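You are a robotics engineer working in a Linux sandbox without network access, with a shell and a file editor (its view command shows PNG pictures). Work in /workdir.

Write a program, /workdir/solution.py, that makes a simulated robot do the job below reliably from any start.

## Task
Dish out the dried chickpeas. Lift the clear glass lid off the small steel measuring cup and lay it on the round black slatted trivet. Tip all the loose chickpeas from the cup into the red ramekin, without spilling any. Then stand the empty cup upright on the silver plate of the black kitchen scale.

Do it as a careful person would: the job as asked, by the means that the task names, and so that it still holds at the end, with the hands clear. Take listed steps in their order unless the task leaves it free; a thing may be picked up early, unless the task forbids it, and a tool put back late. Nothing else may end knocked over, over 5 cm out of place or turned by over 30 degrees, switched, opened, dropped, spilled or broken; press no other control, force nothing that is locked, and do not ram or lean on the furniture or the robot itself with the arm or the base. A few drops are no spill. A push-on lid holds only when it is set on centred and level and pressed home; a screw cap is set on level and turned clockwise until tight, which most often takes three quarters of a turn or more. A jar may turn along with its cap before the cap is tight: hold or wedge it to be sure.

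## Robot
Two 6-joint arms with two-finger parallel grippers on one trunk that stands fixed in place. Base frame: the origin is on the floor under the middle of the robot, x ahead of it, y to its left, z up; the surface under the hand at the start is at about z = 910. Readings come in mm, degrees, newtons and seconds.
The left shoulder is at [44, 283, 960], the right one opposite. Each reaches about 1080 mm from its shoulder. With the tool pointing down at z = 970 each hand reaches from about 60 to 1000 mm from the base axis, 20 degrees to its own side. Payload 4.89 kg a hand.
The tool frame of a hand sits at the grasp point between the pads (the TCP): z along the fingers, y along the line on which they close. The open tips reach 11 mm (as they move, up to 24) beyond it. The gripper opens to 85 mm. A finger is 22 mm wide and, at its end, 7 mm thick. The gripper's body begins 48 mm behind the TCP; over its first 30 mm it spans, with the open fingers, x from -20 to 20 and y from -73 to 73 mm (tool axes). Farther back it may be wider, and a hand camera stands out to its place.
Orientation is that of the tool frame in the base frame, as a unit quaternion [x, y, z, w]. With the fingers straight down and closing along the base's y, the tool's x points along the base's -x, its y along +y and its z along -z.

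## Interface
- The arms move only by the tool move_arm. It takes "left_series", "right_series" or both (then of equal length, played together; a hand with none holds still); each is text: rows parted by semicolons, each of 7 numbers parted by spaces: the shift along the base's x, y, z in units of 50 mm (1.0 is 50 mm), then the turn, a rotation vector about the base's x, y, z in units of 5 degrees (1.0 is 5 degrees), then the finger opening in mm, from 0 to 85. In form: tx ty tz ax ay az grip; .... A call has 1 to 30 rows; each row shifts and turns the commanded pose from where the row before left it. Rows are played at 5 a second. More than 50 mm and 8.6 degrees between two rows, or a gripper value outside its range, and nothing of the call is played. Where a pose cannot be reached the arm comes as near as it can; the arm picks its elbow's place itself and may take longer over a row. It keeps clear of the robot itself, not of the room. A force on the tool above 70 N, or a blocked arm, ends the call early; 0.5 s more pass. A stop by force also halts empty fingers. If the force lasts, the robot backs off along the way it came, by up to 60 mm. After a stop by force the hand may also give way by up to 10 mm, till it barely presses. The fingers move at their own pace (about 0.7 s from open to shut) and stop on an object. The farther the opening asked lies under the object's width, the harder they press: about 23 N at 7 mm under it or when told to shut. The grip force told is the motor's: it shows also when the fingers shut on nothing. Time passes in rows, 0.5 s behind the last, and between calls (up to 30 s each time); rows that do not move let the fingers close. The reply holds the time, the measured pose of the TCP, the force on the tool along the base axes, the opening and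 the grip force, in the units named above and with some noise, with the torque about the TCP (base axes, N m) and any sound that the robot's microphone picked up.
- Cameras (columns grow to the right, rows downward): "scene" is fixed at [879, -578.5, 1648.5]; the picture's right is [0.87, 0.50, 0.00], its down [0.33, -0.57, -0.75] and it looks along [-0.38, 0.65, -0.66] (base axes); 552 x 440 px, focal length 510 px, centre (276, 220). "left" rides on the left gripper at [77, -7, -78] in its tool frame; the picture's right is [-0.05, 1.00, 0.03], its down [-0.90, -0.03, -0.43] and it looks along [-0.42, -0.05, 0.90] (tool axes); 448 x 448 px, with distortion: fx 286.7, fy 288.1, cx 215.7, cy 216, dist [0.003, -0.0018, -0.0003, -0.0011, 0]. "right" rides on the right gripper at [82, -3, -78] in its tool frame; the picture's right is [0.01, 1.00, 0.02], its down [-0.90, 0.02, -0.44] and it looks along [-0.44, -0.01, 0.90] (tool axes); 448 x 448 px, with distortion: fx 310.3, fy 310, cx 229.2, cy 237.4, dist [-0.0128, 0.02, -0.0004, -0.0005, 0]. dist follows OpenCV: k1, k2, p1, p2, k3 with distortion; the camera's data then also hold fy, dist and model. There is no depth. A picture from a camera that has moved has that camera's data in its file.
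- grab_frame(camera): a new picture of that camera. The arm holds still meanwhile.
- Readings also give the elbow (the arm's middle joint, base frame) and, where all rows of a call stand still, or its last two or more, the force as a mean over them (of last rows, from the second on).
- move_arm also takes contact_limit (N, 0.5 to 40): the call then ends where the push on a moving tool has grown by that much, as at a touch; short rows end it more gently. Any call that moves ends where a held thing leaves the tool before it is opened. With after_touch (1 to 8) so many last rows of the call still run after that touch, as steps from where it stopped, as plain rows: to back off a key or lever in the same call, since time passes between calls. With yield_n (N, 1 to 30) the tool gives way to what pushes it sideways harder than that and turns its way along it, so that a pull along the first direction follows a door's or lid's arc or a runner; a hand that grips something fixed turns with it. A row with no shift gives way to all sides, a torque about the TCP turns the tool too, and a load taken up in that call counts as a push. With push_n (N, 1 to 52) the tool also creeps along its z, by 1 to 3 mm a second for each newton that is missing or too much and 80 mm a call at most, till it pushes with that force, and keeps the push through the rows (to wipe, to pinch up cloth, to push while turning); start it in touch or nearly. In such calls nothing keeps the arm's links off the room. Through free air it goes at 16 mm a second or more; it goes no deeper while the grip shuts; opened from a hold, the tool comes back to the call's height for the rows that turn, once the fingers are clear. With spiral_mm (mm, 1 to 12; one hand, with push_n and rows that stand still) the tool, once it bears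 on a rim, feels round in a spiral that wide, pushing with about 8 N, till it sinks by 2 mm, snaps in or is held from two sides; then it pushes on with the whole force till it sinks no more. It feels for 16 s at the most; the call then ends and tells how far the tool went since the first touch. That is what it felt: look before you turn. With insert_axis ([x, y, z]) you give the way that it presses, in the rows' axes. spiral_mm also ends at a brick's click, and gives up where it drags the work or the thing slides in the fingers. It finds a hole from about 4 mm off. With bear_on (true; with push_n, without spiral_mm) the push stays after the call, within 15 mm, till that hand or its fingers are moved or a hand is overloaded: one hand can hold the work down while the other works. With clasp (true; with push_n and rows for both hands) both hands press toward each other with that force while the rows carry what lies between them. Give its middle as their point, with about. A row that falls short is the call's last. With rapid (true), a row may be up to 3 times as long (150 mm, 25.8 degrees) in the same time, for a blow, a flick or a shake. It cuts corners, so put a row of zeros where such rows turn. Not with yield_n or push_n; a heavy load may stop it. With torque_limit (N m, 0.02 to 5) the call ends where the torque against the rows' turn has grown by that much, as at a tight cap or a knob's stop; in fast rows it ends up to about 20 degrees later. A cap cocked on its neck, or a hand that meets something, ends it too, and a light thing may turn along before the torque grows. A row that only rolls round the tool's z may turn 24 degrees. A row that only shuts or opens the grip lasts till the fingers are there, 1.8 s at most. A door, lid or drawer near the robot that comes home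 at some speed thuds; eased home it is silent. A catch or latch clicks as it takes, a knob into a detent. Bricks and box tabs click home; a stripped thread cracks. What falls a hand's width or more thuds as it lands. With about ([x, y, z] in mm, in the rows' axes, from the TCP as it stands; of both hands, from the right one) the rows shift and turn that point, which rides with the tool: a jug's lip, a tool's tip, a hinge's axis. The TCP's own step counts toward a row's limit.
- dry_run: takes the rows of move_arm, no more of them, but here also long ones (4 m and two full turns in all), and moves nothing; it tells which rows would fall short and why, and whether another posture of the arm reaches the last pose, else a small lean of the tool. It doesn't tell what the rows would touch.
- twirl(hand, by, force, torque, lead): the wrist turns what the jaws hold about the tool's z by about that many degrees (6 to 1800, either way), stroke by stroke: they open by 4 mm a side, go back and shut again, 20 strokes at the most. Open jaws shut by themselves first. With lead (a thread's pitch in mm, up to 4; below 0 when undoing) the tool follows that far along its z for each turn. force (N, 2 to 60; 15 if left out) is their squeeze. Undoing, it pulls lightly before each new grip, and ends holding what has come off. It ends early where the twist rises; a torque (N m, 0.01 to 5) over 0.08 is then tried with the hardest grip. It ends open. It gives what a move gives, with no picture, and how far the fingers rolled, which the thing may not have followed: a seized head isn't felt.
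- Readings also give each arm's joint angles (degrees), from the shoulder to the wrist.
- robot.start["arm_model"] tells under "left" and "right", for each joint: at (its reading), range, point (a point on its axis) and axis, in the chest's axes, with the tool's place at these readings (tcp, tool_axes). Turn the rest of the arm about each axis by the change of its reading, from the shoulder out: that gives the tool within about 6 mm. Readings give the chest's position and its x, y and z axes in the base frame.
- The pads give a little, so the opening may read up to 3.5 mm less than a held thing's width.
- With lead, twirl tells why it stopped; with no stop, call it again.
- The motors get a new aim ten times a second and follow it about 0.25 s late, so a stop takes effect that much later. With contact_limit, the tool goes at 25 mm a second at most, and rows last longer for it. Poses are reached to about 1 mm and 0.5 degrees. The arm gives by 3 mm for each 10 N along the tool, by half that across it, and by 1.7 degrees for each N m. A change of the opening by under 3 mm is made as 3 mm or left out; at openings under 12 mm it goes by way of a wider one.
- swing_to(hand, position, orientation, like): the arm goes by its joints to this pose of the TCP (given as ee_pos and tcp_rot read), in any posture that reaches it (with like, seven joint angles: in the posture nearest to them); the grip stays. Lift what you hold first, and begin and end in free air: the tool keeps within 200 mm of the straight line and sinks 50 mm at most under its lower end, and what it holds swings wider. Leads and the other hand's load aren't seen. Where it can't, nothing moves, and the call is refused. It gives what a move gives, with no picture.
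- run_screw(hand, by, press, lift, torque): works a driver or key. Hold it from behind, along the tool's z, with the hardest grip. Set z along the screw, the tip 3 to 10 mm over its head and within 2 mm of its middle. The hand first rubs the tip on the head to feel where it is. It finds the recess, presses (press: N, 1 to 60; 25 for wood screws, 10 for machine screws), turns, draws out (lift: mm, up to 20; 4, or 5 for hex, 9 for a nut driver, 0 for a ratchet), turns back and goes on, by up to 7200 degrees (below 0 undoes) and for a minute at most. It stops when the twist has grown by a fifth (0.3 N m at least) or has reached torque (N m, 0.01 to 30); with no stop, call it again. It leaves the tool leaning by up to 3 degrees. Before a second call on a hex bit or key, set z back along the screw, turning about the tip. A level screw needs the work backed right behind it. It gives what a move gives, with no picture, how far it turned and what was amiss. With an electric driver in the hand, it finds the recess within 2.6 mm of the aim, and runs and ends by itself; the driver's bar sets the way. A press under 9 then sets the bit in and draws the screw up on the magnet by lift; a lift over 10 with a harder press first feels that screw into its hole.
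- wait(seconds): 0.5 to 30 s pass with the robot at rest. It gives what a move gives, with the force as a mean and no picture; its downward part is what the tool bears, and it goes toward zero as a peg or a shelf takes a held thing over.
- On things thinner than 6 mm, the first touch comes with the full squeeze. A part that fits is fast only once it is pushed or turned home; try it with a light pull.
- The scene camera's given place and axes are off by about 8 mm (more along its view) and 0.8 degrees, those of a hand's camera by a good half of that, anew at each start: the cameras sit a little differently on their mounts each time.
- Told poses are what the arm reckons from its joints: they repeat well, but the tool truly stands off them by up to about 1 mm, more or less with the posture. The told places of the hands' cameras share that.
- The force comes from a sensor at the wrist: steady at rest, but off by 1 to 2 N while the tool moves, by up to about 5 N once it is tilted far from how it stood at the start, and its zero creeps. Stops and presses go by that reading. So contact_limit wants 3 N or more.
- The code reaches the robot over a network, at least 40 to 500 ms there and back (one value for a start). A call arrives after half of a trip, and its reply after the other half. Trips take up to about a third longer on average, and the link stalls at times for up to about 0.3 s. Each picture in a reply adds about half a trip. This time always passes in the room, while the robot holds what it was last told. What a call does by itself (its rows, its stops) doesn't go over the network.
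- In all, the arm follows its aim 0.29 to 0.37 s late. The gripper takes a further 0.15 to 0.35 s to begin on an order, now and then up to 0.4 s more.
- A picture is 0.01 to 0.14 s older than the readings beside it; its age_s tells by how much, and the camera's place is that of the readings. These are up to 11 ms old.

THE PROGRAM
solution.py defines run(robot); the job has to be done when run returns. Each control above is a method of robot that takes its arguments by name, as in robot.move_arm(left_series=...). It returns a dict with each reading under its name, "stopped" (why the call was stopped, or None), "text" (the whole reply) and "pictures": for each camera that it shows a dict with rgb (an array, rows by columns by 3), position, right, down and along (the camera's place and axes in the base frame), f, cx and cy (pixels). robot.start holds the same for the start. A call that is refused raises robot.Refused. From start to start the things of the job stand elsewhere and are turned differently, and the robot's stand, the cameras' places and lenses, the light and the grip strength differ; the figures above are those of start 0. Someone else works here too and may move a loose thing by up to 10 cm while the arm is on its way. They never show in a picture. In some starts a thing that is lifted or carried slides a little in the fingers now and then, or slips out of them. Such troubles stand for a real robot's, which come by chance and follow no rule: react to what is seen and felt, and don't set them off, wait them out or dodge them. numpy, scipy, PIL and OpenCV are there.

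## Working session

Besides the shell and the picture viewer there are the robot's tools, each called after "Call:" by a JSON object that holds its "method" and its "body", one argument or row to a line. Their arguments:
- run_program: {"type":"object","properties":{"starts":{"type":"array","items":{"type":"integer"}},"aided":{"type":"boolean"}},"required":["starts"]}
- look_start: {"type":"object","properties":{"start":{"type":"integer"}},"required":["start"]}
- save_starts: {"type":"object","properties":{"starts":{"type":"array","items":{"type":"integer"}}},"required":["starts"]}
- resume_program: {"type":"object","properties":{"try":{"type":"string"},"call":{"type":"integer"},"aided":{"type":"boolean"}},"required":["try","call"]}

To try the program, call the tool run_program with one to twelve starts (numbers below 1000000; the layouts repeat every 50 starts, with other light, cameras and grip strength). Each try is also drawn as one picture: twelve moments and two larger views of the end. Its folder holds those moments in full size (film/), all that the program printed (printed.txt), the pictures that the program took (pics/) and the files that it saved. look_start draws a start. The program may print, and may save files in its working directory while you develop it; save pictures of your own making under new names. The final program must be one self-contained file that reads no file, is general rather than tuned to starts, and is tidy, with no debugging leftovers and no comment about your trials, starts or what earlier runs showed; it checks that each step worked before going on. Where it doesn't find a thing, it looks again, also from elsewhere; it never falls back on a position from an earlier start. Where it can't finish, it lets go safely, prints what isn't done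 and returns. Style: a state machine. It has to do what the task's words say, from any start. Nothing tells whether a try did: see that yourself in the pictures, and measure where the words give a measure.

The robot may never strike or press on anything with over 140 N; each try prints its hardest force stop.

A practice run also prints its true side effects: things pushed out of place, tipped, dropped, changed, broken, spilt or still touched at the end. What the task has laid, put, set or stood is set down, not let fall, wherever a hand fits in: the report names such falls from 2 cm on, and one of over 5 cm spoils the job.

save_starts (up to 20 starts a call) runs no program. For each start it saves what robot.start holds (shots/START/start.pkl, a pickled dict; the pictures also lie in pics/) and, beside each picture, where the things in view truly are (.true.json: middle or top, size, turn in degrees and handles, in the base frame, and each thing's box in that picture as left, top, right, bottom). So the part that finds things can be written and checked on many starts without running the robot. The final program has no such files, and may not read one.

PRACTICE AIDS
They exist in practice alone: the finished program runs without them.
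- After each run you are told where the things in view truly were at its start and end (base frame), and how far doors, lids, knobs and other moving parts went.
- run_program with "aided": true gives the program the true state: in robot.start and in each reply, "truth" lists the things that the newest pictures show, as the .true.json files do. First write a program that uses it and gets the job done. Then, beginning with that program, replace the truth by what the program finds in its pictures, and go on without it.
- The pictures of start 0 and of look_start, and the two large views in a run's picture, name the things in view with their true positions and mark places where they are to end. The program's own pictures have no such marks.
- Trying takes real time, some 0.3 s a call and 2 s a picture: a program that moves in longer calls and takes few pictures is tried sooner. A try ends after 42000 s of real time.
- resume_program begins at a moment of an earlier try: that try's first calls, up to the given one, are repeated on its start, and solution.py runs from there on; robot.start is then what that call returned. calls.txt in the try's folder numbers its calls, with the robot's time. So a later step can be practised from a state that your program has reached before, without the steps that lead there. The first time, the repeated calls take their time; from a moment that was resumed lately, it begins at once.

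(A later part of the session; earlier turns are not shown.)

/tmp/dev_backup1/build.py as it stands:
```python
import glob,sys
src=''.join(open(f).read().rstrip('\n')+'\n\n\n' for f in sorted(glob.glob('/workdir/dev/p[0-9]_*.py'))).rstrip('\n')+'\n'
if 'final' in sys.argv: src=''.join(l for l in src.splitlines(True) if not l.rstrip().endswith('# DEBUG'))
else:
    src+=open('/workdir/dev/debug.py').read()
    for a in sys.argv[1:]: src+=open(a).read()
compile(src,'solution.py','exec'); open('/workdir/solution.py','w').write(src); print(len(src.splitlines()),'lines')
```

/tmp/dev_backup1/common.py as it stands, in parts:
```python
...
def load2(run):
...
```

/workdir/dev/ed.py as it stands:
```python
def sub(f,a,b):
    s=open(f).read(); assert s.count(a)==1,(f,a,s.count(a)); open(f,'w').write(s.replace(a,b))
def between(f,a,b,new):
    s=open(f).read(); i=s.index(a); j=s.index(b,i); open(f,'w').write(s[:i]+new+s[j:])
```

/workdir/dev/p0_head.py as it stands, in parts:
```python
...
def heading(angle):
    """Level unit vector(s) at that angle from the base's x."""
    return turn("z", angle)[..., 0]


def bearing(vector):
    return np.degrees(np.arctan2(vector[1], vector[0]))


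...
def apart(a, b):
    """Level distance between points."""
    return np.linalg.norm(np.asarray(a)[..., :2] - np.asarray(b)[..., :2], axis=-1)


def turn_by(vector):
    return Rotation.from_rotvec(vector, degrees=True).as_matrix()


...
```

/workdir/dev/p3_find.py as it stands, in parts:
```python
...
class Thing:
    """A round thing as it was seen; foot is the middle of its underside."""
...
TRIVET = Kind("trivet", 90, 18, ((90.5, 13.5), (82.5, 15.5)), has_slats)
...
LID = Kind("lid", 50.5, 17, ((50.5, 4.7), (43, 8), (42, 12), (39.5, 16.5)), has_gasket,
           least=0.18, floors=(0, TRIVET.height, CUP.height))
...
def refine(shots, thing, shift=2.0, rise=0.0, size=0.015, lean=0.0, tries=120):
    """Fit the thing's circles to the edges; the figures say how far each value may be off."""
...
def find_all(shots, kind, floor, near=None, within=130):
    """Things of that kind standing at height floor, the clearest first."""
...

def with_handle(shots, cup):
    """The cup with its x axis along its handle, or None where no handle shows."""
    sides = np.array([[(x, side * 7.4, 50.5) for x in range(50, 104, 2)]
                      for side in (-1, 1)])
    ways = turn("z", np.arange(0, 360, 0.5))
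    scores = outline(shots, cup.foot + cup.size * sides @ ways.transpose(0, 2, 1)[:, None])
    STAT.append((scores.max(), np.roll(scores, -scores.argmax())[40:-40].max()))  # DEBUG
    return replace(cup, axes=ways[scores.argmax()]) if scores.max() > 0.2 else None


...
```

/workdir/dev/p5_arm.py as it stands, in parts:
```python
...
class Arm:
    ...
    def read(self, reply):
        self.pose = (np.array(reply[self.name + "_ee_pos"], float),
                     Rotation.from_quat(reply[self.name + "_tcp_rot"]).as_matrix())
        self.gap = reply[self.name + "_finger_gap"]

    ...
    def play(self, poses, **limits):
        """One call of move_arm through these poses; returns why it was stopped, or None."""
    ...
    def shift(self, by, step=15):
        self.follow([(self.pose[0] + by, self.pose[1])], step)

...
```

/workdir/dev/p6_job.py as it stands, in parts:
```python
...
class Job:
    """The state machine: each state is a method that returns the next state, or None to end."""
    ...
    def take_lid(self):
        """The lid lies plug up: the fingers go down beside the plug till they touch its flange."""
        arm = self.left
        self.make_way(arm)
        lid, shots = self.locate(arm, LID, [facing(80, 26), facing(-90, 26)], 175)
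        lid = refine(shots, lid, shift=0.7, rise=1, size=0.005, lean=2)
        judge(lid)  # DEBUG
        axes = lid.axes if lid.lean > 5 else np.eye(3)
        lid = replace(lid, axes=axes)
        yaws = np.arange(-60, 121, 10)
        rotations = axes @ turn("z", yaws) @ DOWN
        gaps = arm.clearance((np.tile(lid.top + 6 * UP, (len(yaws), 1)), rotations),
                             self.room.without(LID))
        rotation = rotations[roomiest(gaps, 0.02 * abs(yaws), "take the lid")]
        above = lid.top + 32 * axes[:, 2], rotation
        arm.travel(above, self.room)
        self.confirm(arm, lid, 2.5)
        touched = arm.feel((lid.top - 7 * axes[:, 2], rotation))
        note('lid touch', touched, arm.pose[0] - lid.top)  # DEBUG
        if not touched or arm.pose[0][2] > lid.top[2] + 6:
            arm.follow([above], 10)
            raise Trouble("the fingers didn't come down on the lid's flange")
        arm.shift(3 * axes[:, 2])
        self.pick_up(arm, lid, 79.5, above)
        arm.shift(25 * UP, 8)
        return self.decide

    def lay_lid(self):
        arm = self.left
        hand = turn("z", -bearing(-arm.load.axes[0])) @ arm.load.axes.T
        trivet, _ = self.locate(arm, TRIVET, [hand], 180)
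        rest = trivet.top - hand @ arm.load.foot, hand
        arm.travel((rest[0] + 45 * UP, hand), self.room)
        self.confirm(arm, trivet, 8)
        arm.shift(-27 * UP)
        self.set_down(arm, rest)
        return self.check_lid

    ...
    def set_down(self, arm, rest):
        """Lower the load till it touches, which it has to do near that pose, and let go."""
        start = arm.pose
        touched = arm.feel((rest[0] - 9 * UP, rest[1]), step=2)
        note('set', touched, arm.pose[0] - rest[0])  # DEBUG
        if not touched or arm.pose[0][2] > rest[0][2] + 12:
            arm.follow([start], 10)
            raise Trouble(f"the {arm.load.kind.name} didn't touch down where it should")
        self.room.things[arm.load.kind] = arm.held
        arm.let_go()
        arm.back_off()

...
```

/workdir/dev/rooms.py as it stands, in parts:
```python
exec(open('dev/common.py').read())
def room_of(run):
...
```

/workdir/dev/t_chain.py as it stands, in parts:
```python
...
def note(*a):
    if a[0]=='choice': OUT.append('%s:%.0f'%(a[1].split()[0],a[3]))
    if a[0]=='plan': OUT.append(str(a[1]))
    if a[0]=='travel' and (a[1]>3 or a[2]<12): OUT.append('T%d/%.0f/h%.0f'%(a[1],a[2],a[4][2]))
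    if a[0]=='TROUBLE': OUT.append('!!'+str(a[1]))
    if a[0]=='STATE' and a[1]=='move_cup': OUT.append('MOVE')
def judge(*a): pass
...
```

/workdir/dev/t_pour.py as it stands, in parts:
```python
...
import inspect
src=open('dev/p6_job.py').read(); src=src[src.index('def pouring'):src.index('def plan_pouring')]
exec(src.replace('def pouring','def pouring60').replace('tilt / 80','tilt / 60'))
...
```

Call:
{"method": "run_program", "body": {
  "starts": [102,104,105,106,109,112,118,107],
  "aided": true
}}

```text
start 102: the program ran to its end; ended at 152 s after 71 calls; force stops 0; side effects: none; picture: runs/022_start102/film.png
truly, at the start (base frame, mm): glass jar lid middle [489.0, -66.0, 965.0], turned -93.0 degrees; trivet top [523.0, 90.0, 922.0], turned -179.0 degrees; measuring cup middle [486.0, -108.0, 930.0], turned -93.0 degrees; ramekin middle [722.0, 57.0, 927.0], turned 83.0 degrees; scale plate top [927.0, -215.0, 924.0], turned -102.0 degrees; trivet middle [523.0, 90.0, 913.0], turned -179.0 degrees; hot plate dial middle [730.0, 251.0, 972.0], turned to 0.0 degrees (shut 0.0, open 165.0); pot holder middle [548.0, 372.0, 910.0], turned -121.0 degrees; coconut oil bowl middle [491.0, -307.0, 939.0], turned -93.0 degrees; coconut oil lump middle [481.0, -294.0, 917.0]
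truly, at the end (base frame, mm): glass jar lid middle [525.0, 90.0, 931.0], turned -98.0 degrees; trivet top [523.0, 90.0, 922.0], turned -179.0 degrees; measuring cup middle [486.0, -108.0, 930.0], turned -93.0 degrees; ramekin middle [722.0, 57.0, 927.0], turned 83.0 degrees; scale plate top [927.0, -215.0, 924.0], turned -102.0 degrees; tea tree bottle cap middle [530.0, -455.0, 965.0], turned -57.0 degrees; lavender bottle cap middle [530.0, -390.0, 965.0], turned -74.0 degrees; tea tree oil bottle middle [530.0, -455.0, 936.0], turned -57.0 degrees; spoon middle [453.0, -697.0, 913.0], turned 71.0 degrees; teaspoon middle [397.0, -722.0, 911.0], turned 67.0 degrees; lavender oil bottle middle [530.0, -390.0, 936.0], turned -74.0 degrees; coconut oil bowl middle [491.0, -307.0, 939.0], turned -93.0 degrees; coconut oil lump middle [474.0, -325.0, 915.0]; coconut oil lump middle [501.0, -333.0, 916.0]
truly, parts that move: hot plate dial turns from 0 (shut) to 165 (open) degrees: 0 at the start, 0 to 0 on the way, 0 at the end; scale power button slides from 0 (shut) to 2 (open) mm: -0 at the start, -0 to -0 on the way, -0 at the end; scale tare button slides from 0 (shut) to 2 (open) mm: -0 at the start, -0 to -0 on the way, -0 at the end; top island chest drawer slides from 0 (shut) to 475 (open) mm: 0 at the start, 0 to 0 on the way, 0 at the end
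lay_lid: the lid slipped out of the fingers
Not done: tipping the chickpeas into the ramekin; standing the cup on the scale.

start 104: the program ran to its end; ended at 232 s after 114 calls; force stops 0; side effects: none; picture: runs/022_start104/film.png
truly, at the start (base frame, mm): glass jar lid middle [441.0, -33.0, 975.0], turned -86.0 degrees; trivet top [464.0, 211.0, 932.0], turned -91.0 degrees; measuring cup middle [444.0, -75.0, 940.0], turned -86.0 degrees; ramekin middle [623.0, 103.0, 937.0], turned 120.0 degrees; scale plate top [875.0, -89.0, 934.0], turned -75.0 degrees; coconut oil bowl middle [472.0, -272.0, 948.0], turned -86.0 degrees; trivet middle [464.0, 211.0, 923.0], turned -91.0 degrees; coconut oil lump middle [461.0, -260.0, 927.0]; lavender bottle cap middle [484.0, -371.0, 975.0], turned -27.0 degrees; coconut oil lump middle [457.0, -292.0, 925.0]; coconut oil lump middle [495.0, -280.0, 927.0]; coconut oil lump middle [485.0, -297.0, 926.0]; ribbed glass bowl middle [610.0, -173.0, 959.0], turned -97.0 degrees; tea tree bottle cap middle [535.0, -384.0, 975.0], turned -84.0 degrees; lavender oil bottle middle [484.0, -371.0, 946.0], turned -27.0 degrees
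truly, at the end (base frame, mm): glass jar lid middle [501.0, 67.0, 923.0], turned -172.0 degrees; trivet top [464.0, 210.0, 932.0], turned -91.0 degrees; measuring cup middle [444.0, -75.0, 940.0], turned -86.0 degrees; ramekin middle [623.0, 103.0, 937.0], turned 120.0 degrees; scale plate top [875.0, -89.0, 934.0], turned -75.0 degrees; lavender bottle cap middle [484.0, -371.0, 975.0], turned -27.0 degrees; pot holder middle [442.0, 448.0, 920.0], turned -135.0 degrees; tea tree bottle cap middle [535.0, -384.0, 975.0], turned -84.0 degrees; lavender oil bottle middle [484.0, -371.0, 946.0], turned -27.0 degrees; teaspoon middle [429.0, -695.0, 921.0], turned 74.0 degrees; spoon middle [499.0, -634.0, 923.0], turned 77.0 degrees; tea tree oil bottle middle [535.0, -384.0, 946.0], turned -84.0 degrees; coconut oil bowl middle [472.0, -272.0, 948.0], turned -86.0 degrees; coconut oil lump middle [485.0, -297.0, 926.0]
truly, parts that move: scale power button slides from 0 (shut) to 2 (open) mm: -0 at the start, -0 to -0 on the way, -0 at the end; scale tare button slides from 0 (shut) to 2 (open) mm: -0 at the start, -0 to -0 on the way, -0 at the end; hot plate dial turns from 0 (shut) to 165 (open) degrees: 0 at the start, 0 to 0 on the way, 0 at the end; top island chest drawer slides from 0 (shut) to 475 (open) mm: 0 at the start, 0 to 0 on the way, 0 at the end
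lay_lid: the lid slipped out of the fingers
take_lid: the lid is no longer where it was
take_lid: the lid is no longer where it was
lay_lid: the lid didn't touch down where it should
lay_lid: the lid didn't touch down where it should
lay_lid: the lid didn't touch down where it should
lay_lid: the lid didn't touch down where it should
lay_lid: the lid didn't touch down where it should
Not done: laying the lid on the trivet; tipping the chickpeas into the ramekin; standing the cup on the scale.

start 105: the program ran to its end; ended at 158 s after 72 calls; force stops 0; side effects: none; picture: runs/022_start105/film.png
truly, at the start (base frame, mm): glass jar lid middle [478.0, -22.0, 962.0], turned -83.0 degrees; trivet top [459.0, 196.0, 920.0], turned -75.0 degrees; measuring cup middle [483.0, -64.0, 928.0], turned -83.0 degrees; ramekin middle [822.0, 158.0, 925.0], turned 34.0 degrees; scale plate top [915.0, -56.0, 921.0], turned -78.0 degrees; coconut oil bowl middle [521.0, -259.0, 936.0], turned -83.0 degrees; trivet middle [459.0, 196.0, 911.0], turned -75.0 degrees; coconut oil lump middle [509.0, -248.0, 915.0]; ribbed glass bowl middle [639.0, -140.0, 947.0], turned -101.0 degrees; coconut oil lump middle [508.0, -280.0, 913.0]; coconut oil lump middle [545.0, -266.0, 914.0]; coconut oil lump middle [536.0, -283.0, 913.0]; lavender bottle cap middle [567.0, -341.0, 962.0], turned -84.0 degrees
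truly, at the end (base frame, mm): glass jar lid middle [458.0, 195.0, 928.0], turned -172.0 degrees; trivet top [459.0, 196.0, 920.0], turned -75.0 degrees; measuring cup middle [483.0, -64.0, 928.0], turned -83.0 degrees; ramekin middle [822.0, 158.0, 925.0], turned 34.0 degrees; scale plate top [915.0, -56.0, 921.0], turned -78.0 degrees; pot holder middle [433.0, 452.0, 908.0], turned -75.0 degrees; tea tree bottle cap middle [579.0, -394.0, 962.0], turned -94.0 degrees; lavender bottle cap middle [567.0, -341.0, 962.0], turned -84.0 degrees; teaspoon middle [501.0, -684.0, 909.0], turned 77.0 degrees
truly, parts that move: scale power button slides from 0 (shut) to 2 (open) mm: -0 at the start, -0 to -0 on the way, -0 at the end; scale tare button slides from 0 (shut) to 2 (open) mm: -0 at the start, -0 to -0 on the way, -0 at the end; hot plate dial turns from 0 (shut) to 165 (open) degrees: 0 at the start, 0 to 0 on the way, 0 at the end; top island chest drawer slides from 0 (shut) to 475 (open) mm: 0 at the start, 0 to 0 on the way, 0 at the end
lay_lid: the lid slipped out of the fingers
Not done: tipping the chickpeas into the ramekin; standing the cup on the scale.

start 106: the program ran to its end; ended at 223 s after 94 calls; force stops 0; side effects: glass jar lid was let fall 4 cm into its place; picture: runs/022_start106/film.png
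truly, at the start (base frame, mm): glass jar lid middle [403.0, 20.0, 966.0], turned -84.0 degrees; trivet top [418.0, 275.0, 923.0], turned 17.0 degrees; measuring cup middle [408.0, -22.0, 931.0], turned -84.0 degrees; ramekin middle [517.0, 115.0, 928.0], turned 2.0 degrees; scale plate top [850.0, -21.0, 925.0], turned -84.0 degrees; ribbed glass bowl middle [533.0, -98.0, 950.0], turned -113.0 degrees; coconut oil bowl middle [444.0, -217.0, 940.0], turned -84.0 degrees; lavender bottle cap middle [496.0, -293.0, 966.0], turned -65.0 degrees; coconut oil lump middle [432.0, -206.0, 918.0]; coconut oil lump middle [467.0, -225.0, 918.0]; coconut oil lump middle [458.0, -241.0, 917.0]; coconut oil lump middle [430.0, -238.0, 916.0]; hot plate dial middle [591.0, 372.0, 973.0], turned to 0.0 degrees (shut 0.0, open 165.0); lavender oil bottle middle [496.0, -293.0, 937.0], turned -65.0 degrees; shea butter bowl middle [588.0, -268.0, 940.0], turned -74.0 degrees; shea butter lump middle [570.0, -253.0, 916.0]
truly, at the end (base frame, mm): glass jar lid middle [418.0, 93.0, 914.0], turned 57.0 degrees; trivet top [418.0, 275.0, 923.0], turned 17.0 degrees; measuring cup middle [410.0, -45.0, 931.0], turned -80.0 degrees; ramekin middle [517.0, 115.0, 928.0], turned 2.0 degrees; scale plate top [850.0, -21.0, 925.0], turned -84.0 degrees; pot holder middle [383.0, 553.0, 911.0], turned -88.0 degrees; tea tree bottle cap middle [501.0, -358.0, 966.0], turned -114.0 degrees; teaspoon middle [418.0, -642.0, 912.0], turned 76.0 degrees; spoon middle [520.0, -581.0, 914.0], turned 88.0 degrees; lavender bottle cap middle [496.0, -293.0, 966.0], turned -65.0 degrees; tea tree oil bottle middle [501.0, -358.0, 937.0], turned -114.0 degrees; hot plate dial middle [591.0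, 372.0, 973.0], turned to 0.0 degrees (shut 0.0, open 165.0); timer dial middle [584.0, -645.0, 953.0], turned to 0.0 degrees (shut 0.0, open 355.0); lotion jar lid middle [638.0, -544.0, 952.0], turned -89.0 degrees
truly, parts that move: hot plate dial turns from 0 (shut) to 165 (open) degrees: 0 at the start, 0 to 0 on the way, 0 at the end; scale tare button slides from 0 (shut) to 2 (open) mm: -0 at the start, -0 to -0 on the way, -0 at the end; scale power button slides from 0 (shut) to 2 (open) mm: -0 at the start, -0 to -0 on the way, -0 at the end; timer dial turns from 0 (shut) to 355 (open) degrees: 0 at the start, 0 to 0 on the way, 0 at the end
lay_lid: the lid slipped out of the fingers
take_lid: the lid is no longer where it was
take_lid: the lid is no longer where it was
take_lid: the fingers didn't come down on the lid's flange
take_lid: the fingers didn't come down on the lid's flange
take_lid: the fingers didn't come down on the lid's flange
take_lid: the lid is no longer where it was
Not done: laying the lid on the trivet; tipping the chickpeas into the ramekin; standing the cup on the scale.

start 109: the program ran to its end; ended at 160 s after 76 calls; force stops 0; side effects: none; picture: runs/022_start109/film.png
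truly, at the start (base frame, mm): glass jar lid middle [405.0, 12.0, 965.0], turned -87.0 degrees; trivet top [424.0, 234.0, 923.0], turned -121.0 degrees; measuring cup middle [407.0, -30.0, 931.0], turned -87.0 degrees; ramekin middle [635.0, 174.0, 928.0], turned 78.0 degrees; scale plate top [844.0, -73.0, 925.0], turned -85.0 degrees; hot plate dial middle [612.0, 353.0, 973.0], turned to 0.0 degrees (shut 0.0, open 165.0); trivet middle [424.0, 234.0, 914.0], turned -121.0 degrees; coconut oil bowl middle [432.0, -227.0, 939.0], turned -87.0 degrees; ribbed glass bowl middle [569.0, -89.0, 950.0], turned -119.0 degrees; coconut oil lump middle [421.0, -215.0, 918.0]; shallow saucepan middle [695.0, 465.0, 1022.0], turned 133.0 degrees; coconut oil lump middle [417.0, -247.0, 916.0]; coconut oil lump middle [455.0, -236.0, 918.0]; pot holder middle [420.0, 504.0, 911.0], turned -77.0 degrees; coconut oil lump middle [445.0, -252.0, 917.0]; lavender bottle cap middle [436.0, -338.0, 966.0], turned -36.0 degrees
truly, at the end (base frame, mm): glass jar lid middle [427.0, 235.0, 931.0], turned -45.0 degrees; trivet top [424.0, 234.0, 923.0], turned -121.0 degrees; measuring cup middle [425.0, -93.0, 931.0], turned -86.0 degrees; ramekin middle [635.0, 174.0, 928.0], turned 78.0 degrees; scale plate top [844.0, -73.0, 925.0], turned -85.0 degrees; lavender bottle cap middle [436.0, -338.0, 966.0], turned -36.0 degrees; pot holder middle [420.0, 504.0, 911.0], turned -77.0 degrees; tea tree bottle cap middle [493.0, -360.0, 966.0], turned -79.0 degrees; spoon middle [449.0, -592.0, 914.0], turned 92.0 degrees; teaspoon middle [382.0, -650.0, 912.0], turned 73.0 degrees; lavender oil bottle middle [436.0, -338.0, 937.0], turned -36.0 degrees; timer dial middle [548.0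, -662.0, 953.0], turned to 0.0 degrees (shut 0.0, open 355.0); tea tree oil bottle middle [493.0, -360.0, 937.0], turned -79.0 degrees; lotion jar lid middle [620.0, -579.0, 952.0], turned -78.0 degrees; kitchen timer middle [548.0, -662.0, 922.0], turned -102.0 degrees
truly, parts that move: hot plate dial turns from 0 (shut) to 165 (open) degrees: 0 at the start, 0 to 0 on the way, 0 at the end; scale power button slides from 0 (shut) to 2 (open) mm: -0 at the start, -0 to -0 on the way, -0 at the end; scale tare button slides from 0 (shut) to 2 (open) mm: -0 at the start, -0 to -0 on the way, -0 at the end; timer dial turns from 0 (shut) to 355 (open) degrees: 0 at the start, 0 to 0 on the way, 0 at the end
lay_lid: the lid slipped out of the fingers
Not done: tipping the chickpeas into the ramekin; standing the cup on the scale.

start 112: the program ran to its end; ended at 172 s after 71 calls; force stops 0; side effects: none; picture: runs/022_start112/film.png
truly, at the start (base frame, mm): glass jar lid middle [417.0, -15.0, 970.0], turned -90.0 degrees; trivet top [461.0, 262.0, 927.0], turned -177.0 degrees; measuring cup middle [417.0, -58.0, 935.0], turned -90.0 degrees; ramekin middle [618.0, 147.0, 932.0], turned 91.0 degrees; scale plate top [856.0, -91.0, 929.0], turned -75.0 degrees; coconut oil bowl middle [432.0, -256.0, 944.0], turned -90.0 degrees; lavender bottle cap middle [476.0, -336.0, 970.0], turned -71.0 degrees; coconut oil lump middle [422.0, -243.0, 922.0]; ribbed glass bowl middle [598.0, -153.0, 954.0], turned -79.0 degrees; coconut oil lump middle [455.0, -265.0, 922.0]; trivet middle [461.0, 262.0, 918.0], turned -177.0 degrees; coconut oil lump middle [417.0, -275.0, 920.0]; coconut oil lump middle [444.0, -281.0, 921.0];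 tea tree bottle cap middle [441.0, -394.0, 970.0], turned -142.0 degrees; lavender oil bottle middle [476.0, -336.0, 941.0], turned -71.0 degrees; shea butter bowl middle [571.0, -321.0, 944.0], turned -80.0 degrees
truly, at the end (base frame, mm): glass jar lid middle [464.0, 261.0, 936.0], turned -133.0 degrees; trivet top [461.0, 262.0, 927.0], turned -177.0 degrees; measuring cup middle [413.0, -85.0, 935.0], turned -88.0 degrees; ramekin middle [618.0, 147.0, 932.0], turned 91.0 degrees; scale plate top [856.0, -91.0, 929.0], turned -75.0 degrees; tea tree bottle cap middle [441.0, -394.0, 970.0], turned -142.0 degrees; tea tree oil bottle middle [441.0, -394.0, 941.0], turned -142.0 degrees; lavender bottle cap middle [476.0, -336.0, 970.0], turned -71.0 degrees; pot holder middle [464.0, 497.0, 915.0], turned -90.0 degrees; spoon middle [450.0, -641.0, 918.0], turned 92.0 degrees; teaspoon middle [362.0, -675.0, 916.0], turned 70.0 degrees; timer dial middle [527.0, -695.0, 957.0], turned to 0.0 degrees (shut 0.0, open 355.0); lavender oil bottle middle [476.0, -336.0, 941.0], turned -71.0 degrees; lotion jar lid middle [617.0, -574.0, 956.0], turned -70.0 degrees; kitchen timer middle [527.0, -695.0, 926.0], turned -105.0 degrees; coconut oil bowl middle [432.0, -256.0, 944.0], turned -90.0 degrees
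truly, parts that move: scale power button slides from 0 (shut) to 2 (open) mm: -0 at the start, -0 to -0 on the way, -0 at the end; scale tare button slides from 0 (shut) to 2 (open) mm: -0 at the start, -0 to -0 on the way, -0 at the end; hot plate dial turns from 0 (shut) to 165 (open) degrees: 0 at the start, 0 to 0 on the way, 0 at the end; top island chest drawer slides from 0 (shut) to 475 (open) mm: 0 at the start, 0 to 0 on the way, 0 at the end; timer dial turns from 0 (shut) to 355 (open) degrees: 0 at the start, 0 to 0 on the way, 0 at the end
lay_lid: the lid slipped out of the fingers
Not done: tipping the chickpeas into the ramekin; standing the cup on the scale.

start 118: the program ran to its end; ended at 176 s after 84 calls; force stops 0; side effects: none; picture: runs/022_start118/film.png
truly, at the start (base frame, mm): glass jar lid middle [432.0, -48.0, 970.0], turned -92.0 degrees; trivet top [445.0, 228.0, 928.0], turned 106.0 degrees; measuring cup middle [431.0, -91.0, 936.0], turned -92.0 degrees; ramekin middle [615.0, 97.0, 933.0], turned -109.0 degrees; scale plate top [842.0, -138.0, 929.0], turned -81.0 degrees; trivet middle [445.0, 228.0, 919.0], turned 106.0 degrees; hot plate dial middle [664.0, 276.0, 977.0], turned to 0.0 degrees (shut 0.0, open 165.0); coconut oil bowl middle [441.0, -289.0, 944.0], turned -92.0 degrees; ribbed glass bowl middle [569.0, -187.0, 955.0], turned -98.0 degrees; coconut oil lump middle [431.0, -276.0, 923.0]; pot holder middle [495.0, 479.0, 916.0], turned -109.0 degrees; coconut oil lump middle [425.0, -308.0, 921.0]; coconut oil lump middle [463.0, -299.0, 922.0]; coconut oil lump middle [452.0, -315.0, 921.0]
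truly, at the end (base frame, mm): glass jar lid middle [446.0, 229.0, 936.0], turned -172.0 degrees; trivet top [445.0, 228.0, 928.0], turned 106.0 degrees; measuring cup middle [431.0, -101.0, 936.0], turned -89.0 degrees; ramekin middle [615.0, 97.0, 933.0], turned -109.0 degrees; scale plate top [842.0, -138.0, 929.0], turned -81.0 degrees; lavender bottle cap middle [456.0, -411.0, 971.0], turned -20.0 degrees; tea tree bottle cap middle [495.0, -433.0, 971.0], turned -63.0 degrees; lavender oil bottle middle [456.0, -411.0, 942.0], turned -20.0 degrees; tea tree oil bottle middle [495.0, -433.0, 942.0], turned -63.0 degrees; pot holder middle [495.0, 479.0, 916.0], turned -109.0 degrees; teaspoon middle [360.0, -707.0, 917.0], turned 68.0 degrees; lotion jar lid middle [572.0, -611.0, 957.0], turned -39.0 degrees; spoon middle [438.0, -694.0, 919.0], turned 57.0 degrees; coconut oil bowl middle [441.0, -289.0, 944.0], turned -92.0 degrees; timer dial middle [524.0, -731.0, 958.0], turned to 0.0 degrees (shut 0.0, open 355.0); coconut oil lump middle [425.0, -308.0, 921.0]
truly, parts that move: hot plate dial turns from 0 (shut) to 165 (open) degrees: 0 at the start, 0 to 0 on the way, 0 at the end; scale power button slides from 0 (shut) to 2 (open) mm: -0 at the start, -0 to -0 on the way, -0 at the end; scale tare button slides from 0 (shut) to 2 (open) mm: -0 at the start, -0 to -0 on the way, -0 at the end; top island chest drawer slides from 0 (shut) to 475 (open) mm: 0 at the start, 0 to 0 on the way, 0 at the end; timer dial turns from 0 (shut) to 355 (open) degrees: 0 at the start, 0 to 0 on the way, 0 at the end
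take_lid: the lid slipped out of the fingers
lay_lid: the lid slipped out of the fingers
Not done: tipping the chickpeas into the ramekin; standing the cup on the scale.

start 107: the program ran to its end; ended at 158 s after 71 calls; force stops 0; side effects: none; picture: runs/022_start107/film.png
truly, at the start (base frame, mm): glass jar lid middle [421.0, -41.0, 976.0], turned -94.0 degrees; trivet top [443.0, 114.0, 933.0], turned -90.0 degrees; measuring cup middle [418.0, -83.0, 941.0], turned -94.0 degrees; ramekin middle [647.0, 32.0, 938.0], turned 81.0 degrees; scale plate top [824.0, -172.0, 935.0], turned -85.0 degrees; coconut oil bowl middle [419.0, -281.0, 950.0], turned -94.0 degrees; ribbed glass bowl middle [550.0, -197.0, 960.0], turned -56.0 degrees; lavender bottle cap middle [422.0, -375.0, 976.0], turned -96.0 degrees; coconut oil lump middle [409.0, -268.0, 928.0]; coconut oil lump middle [441.0, -293.0, 928.0]; coconut oil lump middle [402.0, -300.0, 926.0]; coconut oil lump middle [429.0, -308.0, 927.0]; tea tree bottle cap middle [459.0, -422.0, 976.0], turned -81.0 degrees; lavender oil bottle middle [422.0, -375.0, 947.0], turned -96.0 degrees; trivet middle [443.0, 114.0, 924.0], turned -90.0 degrees; shea butter bowl middle [552.0, -356.0, 950.0], turned -84.0 degrees
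truly, at the end (base frame, mm): glass jar lid middle [443.0, 114.0, 942.0], turned -117.0 degrees; trivet top [443.0, 114.0, 933.0], turned -90.0 degrees; measuring cup middle [417.0, -85.0, 941.0], turned -94.0 degrees; ramekin middle [647.0, 32.0, 938.0], turned 81.0 degrees; scale plate top [824.0, -172.0, 935.0], turned -85.0 degrees; tea tree bottle cap middle [459.0, -422.0, 976.0], turned -81.0 degrees; lavender bottle cap middle [422.0, -375.0, 976.0], turned -96.0 degrees; tea tree oil bottle middle [459.0, -422.0, 947.0], turned -81.0 degrees; lavender oil bottle middle [422.0, -375.0, 947.0], turned -96.0 degrees; teaspoon middle [320.0, -665.0, 922.0], turned 63.0 degrees; spoon middle [370.0, -679.0, 924.0], turned 56.0 degrees; pot holder middle [485.0, 417.0, 921.0], turned -102.0 degrees; timer dial middle [482.0, -727.0, 963.0], turned to 0.0 degrees (shut 0.0, open 355.0); lotion jar lid middle [559.0, -653.0, 962.0], turned -145.0 degrees; coconut oil bowl middle [419.0, -281.0, 950.0], turned -94.0 degrees; coconut oil lump middle [429.0, -308.0, 927.0]
truly, parts that move: scale power button slides from 0 (shut) to 2 (open) mm: -0 at the start, -0 to -0 on the way, -0 at the end; scale tare button slides from 0 (shut) to 2 (open) mm: -0 at the start, -0 to -0 on the way, -0 at the end; hot plate dial turns from 0 (shut) to 165 (open) degrees: 0 at the start, 0 to 0 on the way, 0 at the end; timer dial turns from 0 (shut) to 355 (open) degrees: 0 at the start, 0 to 0 on the way, 0 at the end
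lay_lid: the lid slipped out of the fingers
Not done: tipping the chickpeas into the ramekin; standing the cup on the scale.
```

```bash
cd /workdir && for s in 104 106; do sed -n '/DROP at/,$p' runs/022_start$s/trace.txt | grep -vE '^travel|STATE (recover|decide)' | grep -E 'MOVED|seen|TROUBLE|confirm|touch|set |shot|not spotted' | sed 's/err .* F \[[^]]*\]//' | cut -c1-170 | head -42; echo; done; for s in 102 105 109 112 118 107; do echo $s; sed -n '/DROP at/,/STATE check_lid/p' runs/022_start$s/trace.txt | grep -E 'MOVED glass|seen lid|touch|confirm lid' | sed 's/err .* F \[[^]]*\]//' | cut -c1-150; done
```

```text
  l 88.70 2 [ 455.  120. 1011.]   MOVED glass jar lid [ -3. -37. -66.] yaw -80.0 tilt 12  
TROUBLE the lid slipped out of the fingers
  shot 17
  shot 18
  seen lid [451.5  84.9 932.4] size 0.97 lean 0.00 yaw 0.00 score 0.37 looks 4.86 second 0.33 ERR [-0.5  0.9  7.6]
  shot 19
  shot 20
  seen lid [452.   84.6 932.4] size 0.96 lean 0.00 yaw 0.00 score 0.30 looks 3.69 second 0.28 ERR [0.  0.6 7.6]
  seen lid [451.6  85.8 929.9] size 0.96 lean 2.94 yaw 0.05 score 0.33 ERR [-0.2  1.4  5.1]
  shot 21
confirm lid 0.93 2.70
TROUBLE the lid is no longer where it was
  shot 22
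  shot 23
  seen lid [451.3  84.  932.4] size 0.96 lean 0.00 yaw 0.00 score 0.31 looks 3.83 second 0.27 ERR [-0.7  0.   7.6]
  seen lid [451.4  85.1 929.8] size 0.97 lean 5.47 yaw -0.22 score 0.35 ERR [-0.9  0.5  5. ]
  shot 24
confirm lid 0.94 2.50
TROUBLE the lid is no longer where it was
  shot 25
  shot 26
  seen lid [451.4  84.8 932.4] size 0.97 lean 0.00 yaw 0.00 score 0.31 looks 3.87 second 0.27 ERR [-0.6  0.8  7.6]
  seen lid [451.7  85.3 928.8] size 0.98 lean 3.22 yaw 0.00 score 0.35 ERR [-0.3  0.8  4.1]
  shot 27
confirm lid 0.86 1.79
lid touch True [ 0.3 -0.3 -1.2]
  shot 28
  seen trivet [464.2 211.2 914.4] size 1.01 lean 0.00 yaw 0.00 score 0.49 looks 2.08 second 0.00 ERR [0.2 1.2 0.5]
  shot 29
confirm trivet 1.07 0.65
set True [ 0.1 -0.2 14.3]
TROUBLE the lid didn't touch down where it should
  shot 30
  seen trivet [464.1 211.3 914.4] size 1.01 lean 0.00 yaw 0.00 score 0.49 looks 2.08 second 0.00 ERR [0.1 1.3 0.5]
  shot 31
confirm trivet 1.08 0.86
set True [ 0.1 -0.3 13.7]
TROUBLE the lid didn't touch down where it should
  shot 32
  seen trivet [463.7 211.  914.4] size 1.01 lean 0.00 yaw 0.00 score 0.49 looks 2.02 second 0.00 ERR [-0.3  1.   0.5]
  shot 33
confirm trivet 1.07 1.15

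  l 86.70 2 [ 406.   55. 1002.]   MOVED glass jar lid [  2.  27. -39.] yaw 53.0 tilt 110  
  l 88.50 2 [ 406.   55. 1002.]   inhand [-3.3  8.1 55.3] tilt 118 MOVED measuring cup [  2. -22.   0.] yaw -80.0 tilt 0  
TROUBLE the lid slipped out of the fingers
  l 91.60 2 [ 406.   55. 1002.]   MOVED glass jar lid [  9.  30. -33.] yaw 57.0 tilt 180  
  shot 17
  shot 18
  seen lid [418.2  92.3 905.8] size 1.02 lean 0.00 yaw 0.00 score 0.46 looks 4.37 second 0.25 ERR [ 0.2 -0.7  0.5]
  shot 19
  shot 20
  seen lid [417.5  91.5 905.8] size 1.00 lean 0.00 yaw 0.00 score 0.43 looks 3.83 second 0.20 ERR [-0.5 -1.5  0.3]
  seen lid [417.6  91.5 905.5] size 1.00 lean 1.05 yaw -0.01 score 0.43 ERR [-0.5 -1.6 -0. ]
  shot 21
confirm lid 0.92 2.72
TROUBLE the lid is no longer where it was
  shot 22
  shot 23
  seen lid [417.3  91.7 905.8] size 1.00 lean 0.00 yaw 0.00 score 0.43 looks 3.83 second 0.21 ERR [-0.7 -1.3  0.3]
  seen lid [417.3  91.8 905.3] size 1.00 lean 1.69 yaw 0.02 score 0.43 ERR [-0.5 -1.3 -0.1]
  shot 24
confirm lid 0.90 3.05
TROUBLE the lid is no longer where it was
  shot 25
  shot 26
  seen lid [417.2  91.7 905.8] size 1.00 lean 0.00 yaw 0.00 score 0.43 looks 3.83 second 0.21 ERR [-0.8 -1.3  0.3]
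  seen lid [417.7  92.9 907.6] size 1.01 lean 3.64 yaw -0.02 score 0.45 ERR [-0.3 -0.6  2.1]
  shot 27
confirm lid 0.88 1.05
lid touch True [ 0.3 -1.   8.5]
TROUBLE the fingers didn't come down on the lid's flange
  shot 28
  shot 29
  seen lid [417.4  91.6 905.8] size 1.00 lean 0.00 yaw 0.00 score 0.43 looks 3.69 second 0.21 ERR [-0.6 -1.4  0.3]
  seen lid [417.5  91.7 905.5] size 1.00 lean 0.78 yaw 0.01 score 0.43 ERR [-0.4 -1.4  0. ]
  shot 30
confirm lid 0.91 2.48
lid touch True [-0.  -0.5 10.5]
TROUBLE the fingers didn't come down on the lid's flange
  shot 31
  shot 32
  seen lid [417.3  91.5 905.8] size 1.00 lean 0.00 yaw 0.00 score 0.42 looks 3.65 second 0.21 ERR [-0.7 -1.5  0.3]
  seen lid [417.3  91.6 905.7] size 1.00 lean 2.19 yaw 0.03 score 0.43 ERR [-0.4 -1.5  0.2]
  shot 33

102
  l 92.70 2 [ 510.   26. 1001.]   MOVED glass jar lid [  1.  15. -58.] yaw -97.0 tilt 0  
  seen lid [510.1  41.2 924. ] size 0.98 lean 0.00 yaw 0.00 score 0.33 looks 3.69 second 0.00 ERR [0.1 0.2 1.3]
  seen lid [510.1  41.  923. ] size 0.98 lean 1.37 yaw 0.00 score 0.34 ERR [0.1 0.2 0.4]
confirm lid 1.05 0.81
lid touch True [ 0.2 -0.4 -0.4]
105
  l 92.10 2 [468.  86. 998.]   MOVED glass jar lid [ -1. -11. -65.] yaw -82.0 tilt 13  
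  seen lid [468.   76.  919.6] size 0.97 lean 0.00 yaw 0.00 score 0.30 looks 4.46 second 0.25 ERR [-0.   1.   6.8]
  seen lid [467.8  75.5 918.7] size 0.97 lean 3.46 yaw 0.02 score 0.31 ERR [0.2 0.4 5.9]
confirm lid 0.65 0.93
lid touch True [ 0.1  0.1 -3.5]
109
  l 86.50 2 [ 411.   63. 1002.]   MOVED glass jar lid [-15. -29. -76.] yaw -94.0 tilt 0 MOVED measuring cup [ 17. -62.   0.] yaw -86.0 tilt 0 MOVED co
  seen lid [395.2  35.  904.2] size 1.01 lean 0.00 yaw 0.00 score 0.42 looks 3.06 second 0.24 ERR [ 0.2  1.  -1.2]
  seen lid [394.9  34.6 904.2] size 1.00 lean 0.00 yaw 0.00 score 0.37 looks 3.38 second 0.19 ERR [-0.1  0.6 -1.3]
  seen lid [395.   34.6 905.3] size 1.00 lean 0.66 yaw 0.00 score 0.38 ERR [ 0.   0.5 -0.2]
confirm lid 0.94 1.04
lid touch True [-0.3  0.4 -0.4]
112
  l 102.80 2 [ 428.   50. 1005.]   MOVED glass jar lid [  1.   6. -76.] yaw -72.0 tilt 0 MOVED measuring cup [ -4. -27.   0.] yaw -88.0 tilt 0  
  seen lid [428.7  55.2 908.3] size 1.00 lean 0.00 yaw 0.00 score 0.45 looks 4.28 second 0.28 ERR [-0.3  0.2 -1.2]
  seen lid [428.6  55.  908.6] size 1.00 lean 0.94 yaw -0.00 score 0.45 ERR [-0.4  0.1 -0.9]
confirm lid 0.74 1.56
lid touch True [ 0.1 -0.2  0.2]
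118
  l 115.90 2 [ 435.   32. 1006.]   MOVED glass jar lid [  2.  -1. -76.] yaw -92.0 tilt 0 MOVED measuring cup [ 0. -9.  0.] yaw -90.0 tilt 0  
  seen lid [437.3  31.4 911.6] size 1.01 lean 0.00 yaw 0.00 score 0.39 looks 3.24 second 0.25 ERR [-0.7  0.4  2.1]
  seen lid [437.3  30.4 909.9] size 1.01 lean 5.28 yaw -0.10 score 0.40 ERR [-0.5  0.1  0.5]
confirm lid 0.64 0.74
lid touch True [-0.2 -0.7 -0.1]
  l 161.30 2 [444. 229. 960.]   MOVED glass jar lid [ 1.  0. -5.] yaw -172.0 tilt 0  
107
  l 95.40 2 [ 432.   37. 1013.]   MOVED glass jar lid [  1.  13. -59.] yaw -93.0 tilt 0 MOVED measuring cup [-1. -2.  0.] yaw -94.0 tilt 0  
  seen lid [434.   49.5 934.1] size 1.00 lean 0.00 yaw 0.00 score 0.33 looks 4.14 second 0.25 ERR [ 1.  -0.5  0.6]
  seen lid [434.1  49.7 933.1] size 1.01 lean 0.47 yaw 0.00 score 0.34 ERR [ 1.1 -0.4 -0.4]
confirm lid 1.03 0.90
lid touch True [ 0.2 -0.1  0.8]
```

```bash
cd /workdir && cat > dev/t_lean.py <<'EOF'
exec(open('dev/common.py').read())
def leaning(shots,lid,level):
    starts=[replace(lid,foot=np.append(lid.foot[:2],level+10),size=1.0,axes=turn_by(11*heading(w))) for w in range(0,360,60)]
    return max((refine(shots,s,shift=1.5,rise=1.5,size=0.01,lean=3) for s in starts),key=lambda t:t.score)
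for run in sorted(glob.glob('runs/022_*'))+sorted(glob.glob('runs/019_*')):
    S,M,lv=load2(run)
    L=[i for i,s in enumerate(S) if s.tag=='look_at' and s.name=='left' and s.load is None]
    n=0
    for i in L:
        if i+1 in L and i+2<len(S) and S[i+2].tag=='confirm':
            sh=[S[i],S[i+1]]; T=S[i+1].T['glass jar lid']; c=np.array(T['centre'])
            found=[t for f in LID.floors for t in find_all(sh,LID,lv+f,c,60)]
            lid=max(found,key=lambda t:t.score-2*abs(t.size-1))
            a=refine(sh,lid,shift=0.7,rise=1,size=0.005); t0=time.time(); b=leaning(sh,lid,lv)
            e=lambda t:(t.top+t.foot)/2-c
            print(run[-8:],i,'tilt',T.get('tilt'),'level %.2f'%a.score,e(a),'lean %.2f %.1f size %.2f'%(b.score,b.lean,b.size),e(b))
            n+=1
            if n==3: break
EOF
python dev/t_lean.py 2>&1 | tail -40
```

```text
start102 14 tilt 0 level 0.45 [-0.05  0.17  1.55] lean 0.24 18.7 size 0.99 [  0.86   3.33 -35.63]
start102 17 tilt 0 level 0.34 [ 0.2  -0.16 -0.76] lean 0.33 13.6 size 0.99 [ 0.18 -2.46 -7.15]
start104 14 tilt 0 level 0.51 [-0.82  0.21  0.26] lean 0.25 20.1 size 0.98 [ -1.68   2.69 -39.34]
start104 19 tilt 12 level 0.29 [-1.61 -0.77 -8.95] lean 0.45 12.4 size 1.00 [-0.84  0.36  0.46]
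start104 22 tilt 12 level 0.34 [-0.52  0.87  5.62] lean 0.47 12.5 size 1.00 [-0.57  0.27 -0.1 ]
start105 14 tilt 0 level 0.45 [-0.37 -0.03  1.3 ] lean 0.25 19.8 size 0.97 [ -1.96  -0.63 -42.61]
start105 17 tilt 13 level 0.31 [0.02 0.53 5.08] lean 0.36 12.5 size 0.99 [0.47 0.16 1.03]
start106 14 tilt 0 level 0.46 [0.48 0.29 1.02] lean 0.23 20.5 size 1.00 [ -1.07   0.58 -37.85]
start106 19 tilt 180 level 0.43 [-0.48 -1.52 -0.02] lean 0.41 6.7 size 1.00 [0.96 0.85 3.86]
start106 22 tilt 180 level 0.43 [0.17 0.07 0.7 ] lean 0.41 6.1 size 0.99 [0.66 1.11 4.32]
start107 14 tilt 0 level 0.45 [0.3  0.19 0.58] lean 0.25 22.1 size 0.99 [ -2.96   1.61 -38.26]
start107 17 tilt 0 level 0.34 [ 1.05 -0.28 -0.65] lean 0.30 10.8 size 1.01 [ 0.78 -0.27 -5.73]
start109 14 tilt 0 level 0.46 [0.38 0.23 1.4 ] lean 0.23 19.8 size 0.98 [ -0.23   3.06 -37.85]
start109 19 tilt 0 level 0.38 [-0.02  0.59  0.06] lean 0.34 11.0 size 0.98 [-0.52  1.71  4.94]
start112 14 tilt 0 level 0.49 [-0.11  0.4   0.75] lean 0.25 21.9 size 0.98 [ -0.42  -1.61 -42.73]
start112 17 tilt 0 level 0.45 [-0.38  0.13 -0.83] lean 0.42 7.0 size 0.99 [-0.27  0.72  2.38]
start118 14 tilt 0 level 0.44 [-0.7   0.37 -0.16] lean 0.27 21.1 size 1.00 [  0.53  -2.9  -41.85]
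start118 17 tilt 0 level 0.45 [-0.45  0.02 -0.05] lean 0.26 20.5 size 0.99 [ -1.77  -2.74 -40.39]
start118 20 tilt 0 level 0.41 [-0.61 -0.31 -1.6 ] lean 0.38 5.5 size 1.01 [-0.49 -0.63  3.02]
_start11 14 tilt 0 level 0.48 [-0.1   0.3   0.34] lean 0.24 13.0 size 0.97 [ -0.55   5.28 -40.4 ]
_start50 14 tilt 0 level 0.44 [0.41 0.03 0.89] lean 0.20 15.5 size 0.97 [  0.38   1.17 -43.34]
_start58 14 tilt 0 level 0.48 [-0.12  0.06 -0.08] lean 0.25 22.0 size 0.99 [  0.76  -1.25 -41.97]
_start60 14 tilt 0 level 0.45 [-0.54  0.06  1.8 ] lean 0.21 26.8 size 1.00 [ -2.05   1.6  -43.58]
_start63 14 tilt 0 level 0.47 [-0.25  0.22 -0.27] lean 0.27 23.2 size 0.99 [  1.03  -2.23 -41.42]
_start64 14 tilt 0 level 0.45 [-0.1   0.38 -1.12] lean 0.21 16.8 size 0.98 [ -1.95  -0.86 -43.34]
_start64 19 tilt 0 level 0.36 [ 0.3  -0.49  0.09] lean 0.34 3.0 size 0.99 [ 0.46 -2.23  0.73]
_start65 14 tilt 0 level 0.43 [0.44 0.14 0.17] lean 0.26 20.6 size 0.98 [ -0.71   2.61 -37.59]
_start67 14 tilt 0 level 0.45 [ 0.21 -0.56  0.45] lean 0.26 23.3 size 0.99 [ -2.61  -2.14 -40.95]
```

```bash
cd /workdir && python - <<'EOF'
exec(open('dev/ed.py').read())
f='dev/p6_job.py'
between(f,"        lid = refine(shots, lid, shift=0.7","        yaws = np.arange(-60",'''        lid = fit_lid(shots, lid, self.room.things[TRIVET])
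        judge(lid)  # DEBUG
        normal = lid.axes[:, 2]
''')
s=open(f).read()
i=s.index("        yaws = np.arange(-60"); j=s.index("    def lay_lid")
s=s[:i]+s[i:j].replace("axes[:, 2]","normal").replace("rotations = axes @","rotations = lid.axes @")+s[j:]
s=s.replace("rest[0][2] + 12:","rest[0][2] + 15:")
open(f,'w').write(s)
sub('dev/p3_find.py',"def with_handle(shots, cup):",'''def fit_lid(shots, lid, trivet):
    """The lid measured closely: it lies level, or else it leans on the trivet's edge."""
    fits = [refine(shots, lid, shift=0.7, rise=1, size=0.005)]
    if -10 < apart(lid.foot, trivet.foot) - trivet.radius < lid.radius:
        leaning = Thing(LID, np.append(lid.foot[:2], trivet.foot[2] + 10),
                        turn_by(12 * heading(bearing(lid.foot - trivet.foot) + 90)))
        fits.append(refine(shots, leaning, shift=1.5, rise=1.5, size=0.01, lean=3, tries=400))
    return max(fits, key=lambda fit: fit.score)


def with_handle(shots, cup):''')
EOF
cat > dev/x5.py <<'EOF'


# experiment: let the lid fall on the way, and shift beliefs
_lay = Job.lay_lid
def lay_lid(self):
    if not hasattr(self, 'forced'):
        self.forced = True
        arm = self.left
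        t = self.room.things[TRIVET].foot; p = arm.pose[0]
        u = heading(bearing(t - p)); D = apart(t, p)
        T = TRUTH['ramekin']['centre']
        s = {623: D - 90, 822: D - 110, 517: D - 120, 618: D - 100}.get(round(T[0]))
        self.rng = np.random.default_rng(round(T[0]))
        if s:
            note('DROP at', s, 'of', D)
            arm.shift(s * u)
            g = arm.grip; arm.grip = 85; load = arm.load; arm.load = None
            arm.play([arm.pose] * 2)
            arm.grip = g; arm.load = load
            arm.play([arm.pose] * 2)
    return _lay(self)
Job.lay_lid = lay_lid
_locate = Job.locate; DONE = set()
def locate(self, arm, kind, rotations, distance):
    if kind not in DONE:
        DONE.add(kind); t = self.room.things[kind]
        w = np.random.default_rng([round(t.foot[0]), len(DONE)]).uniform(0, 360)
        self.room.things[kind] = replace(t, foot=t.foot + 98 * heading(w))
        note('SHIFTED', kind.name, w)
    return _locate(self, arm, kind, rotations, distance)
Job.locate = locate
EOF
python dev/build.py dev/x5.py
```

```text
1272 lines
```

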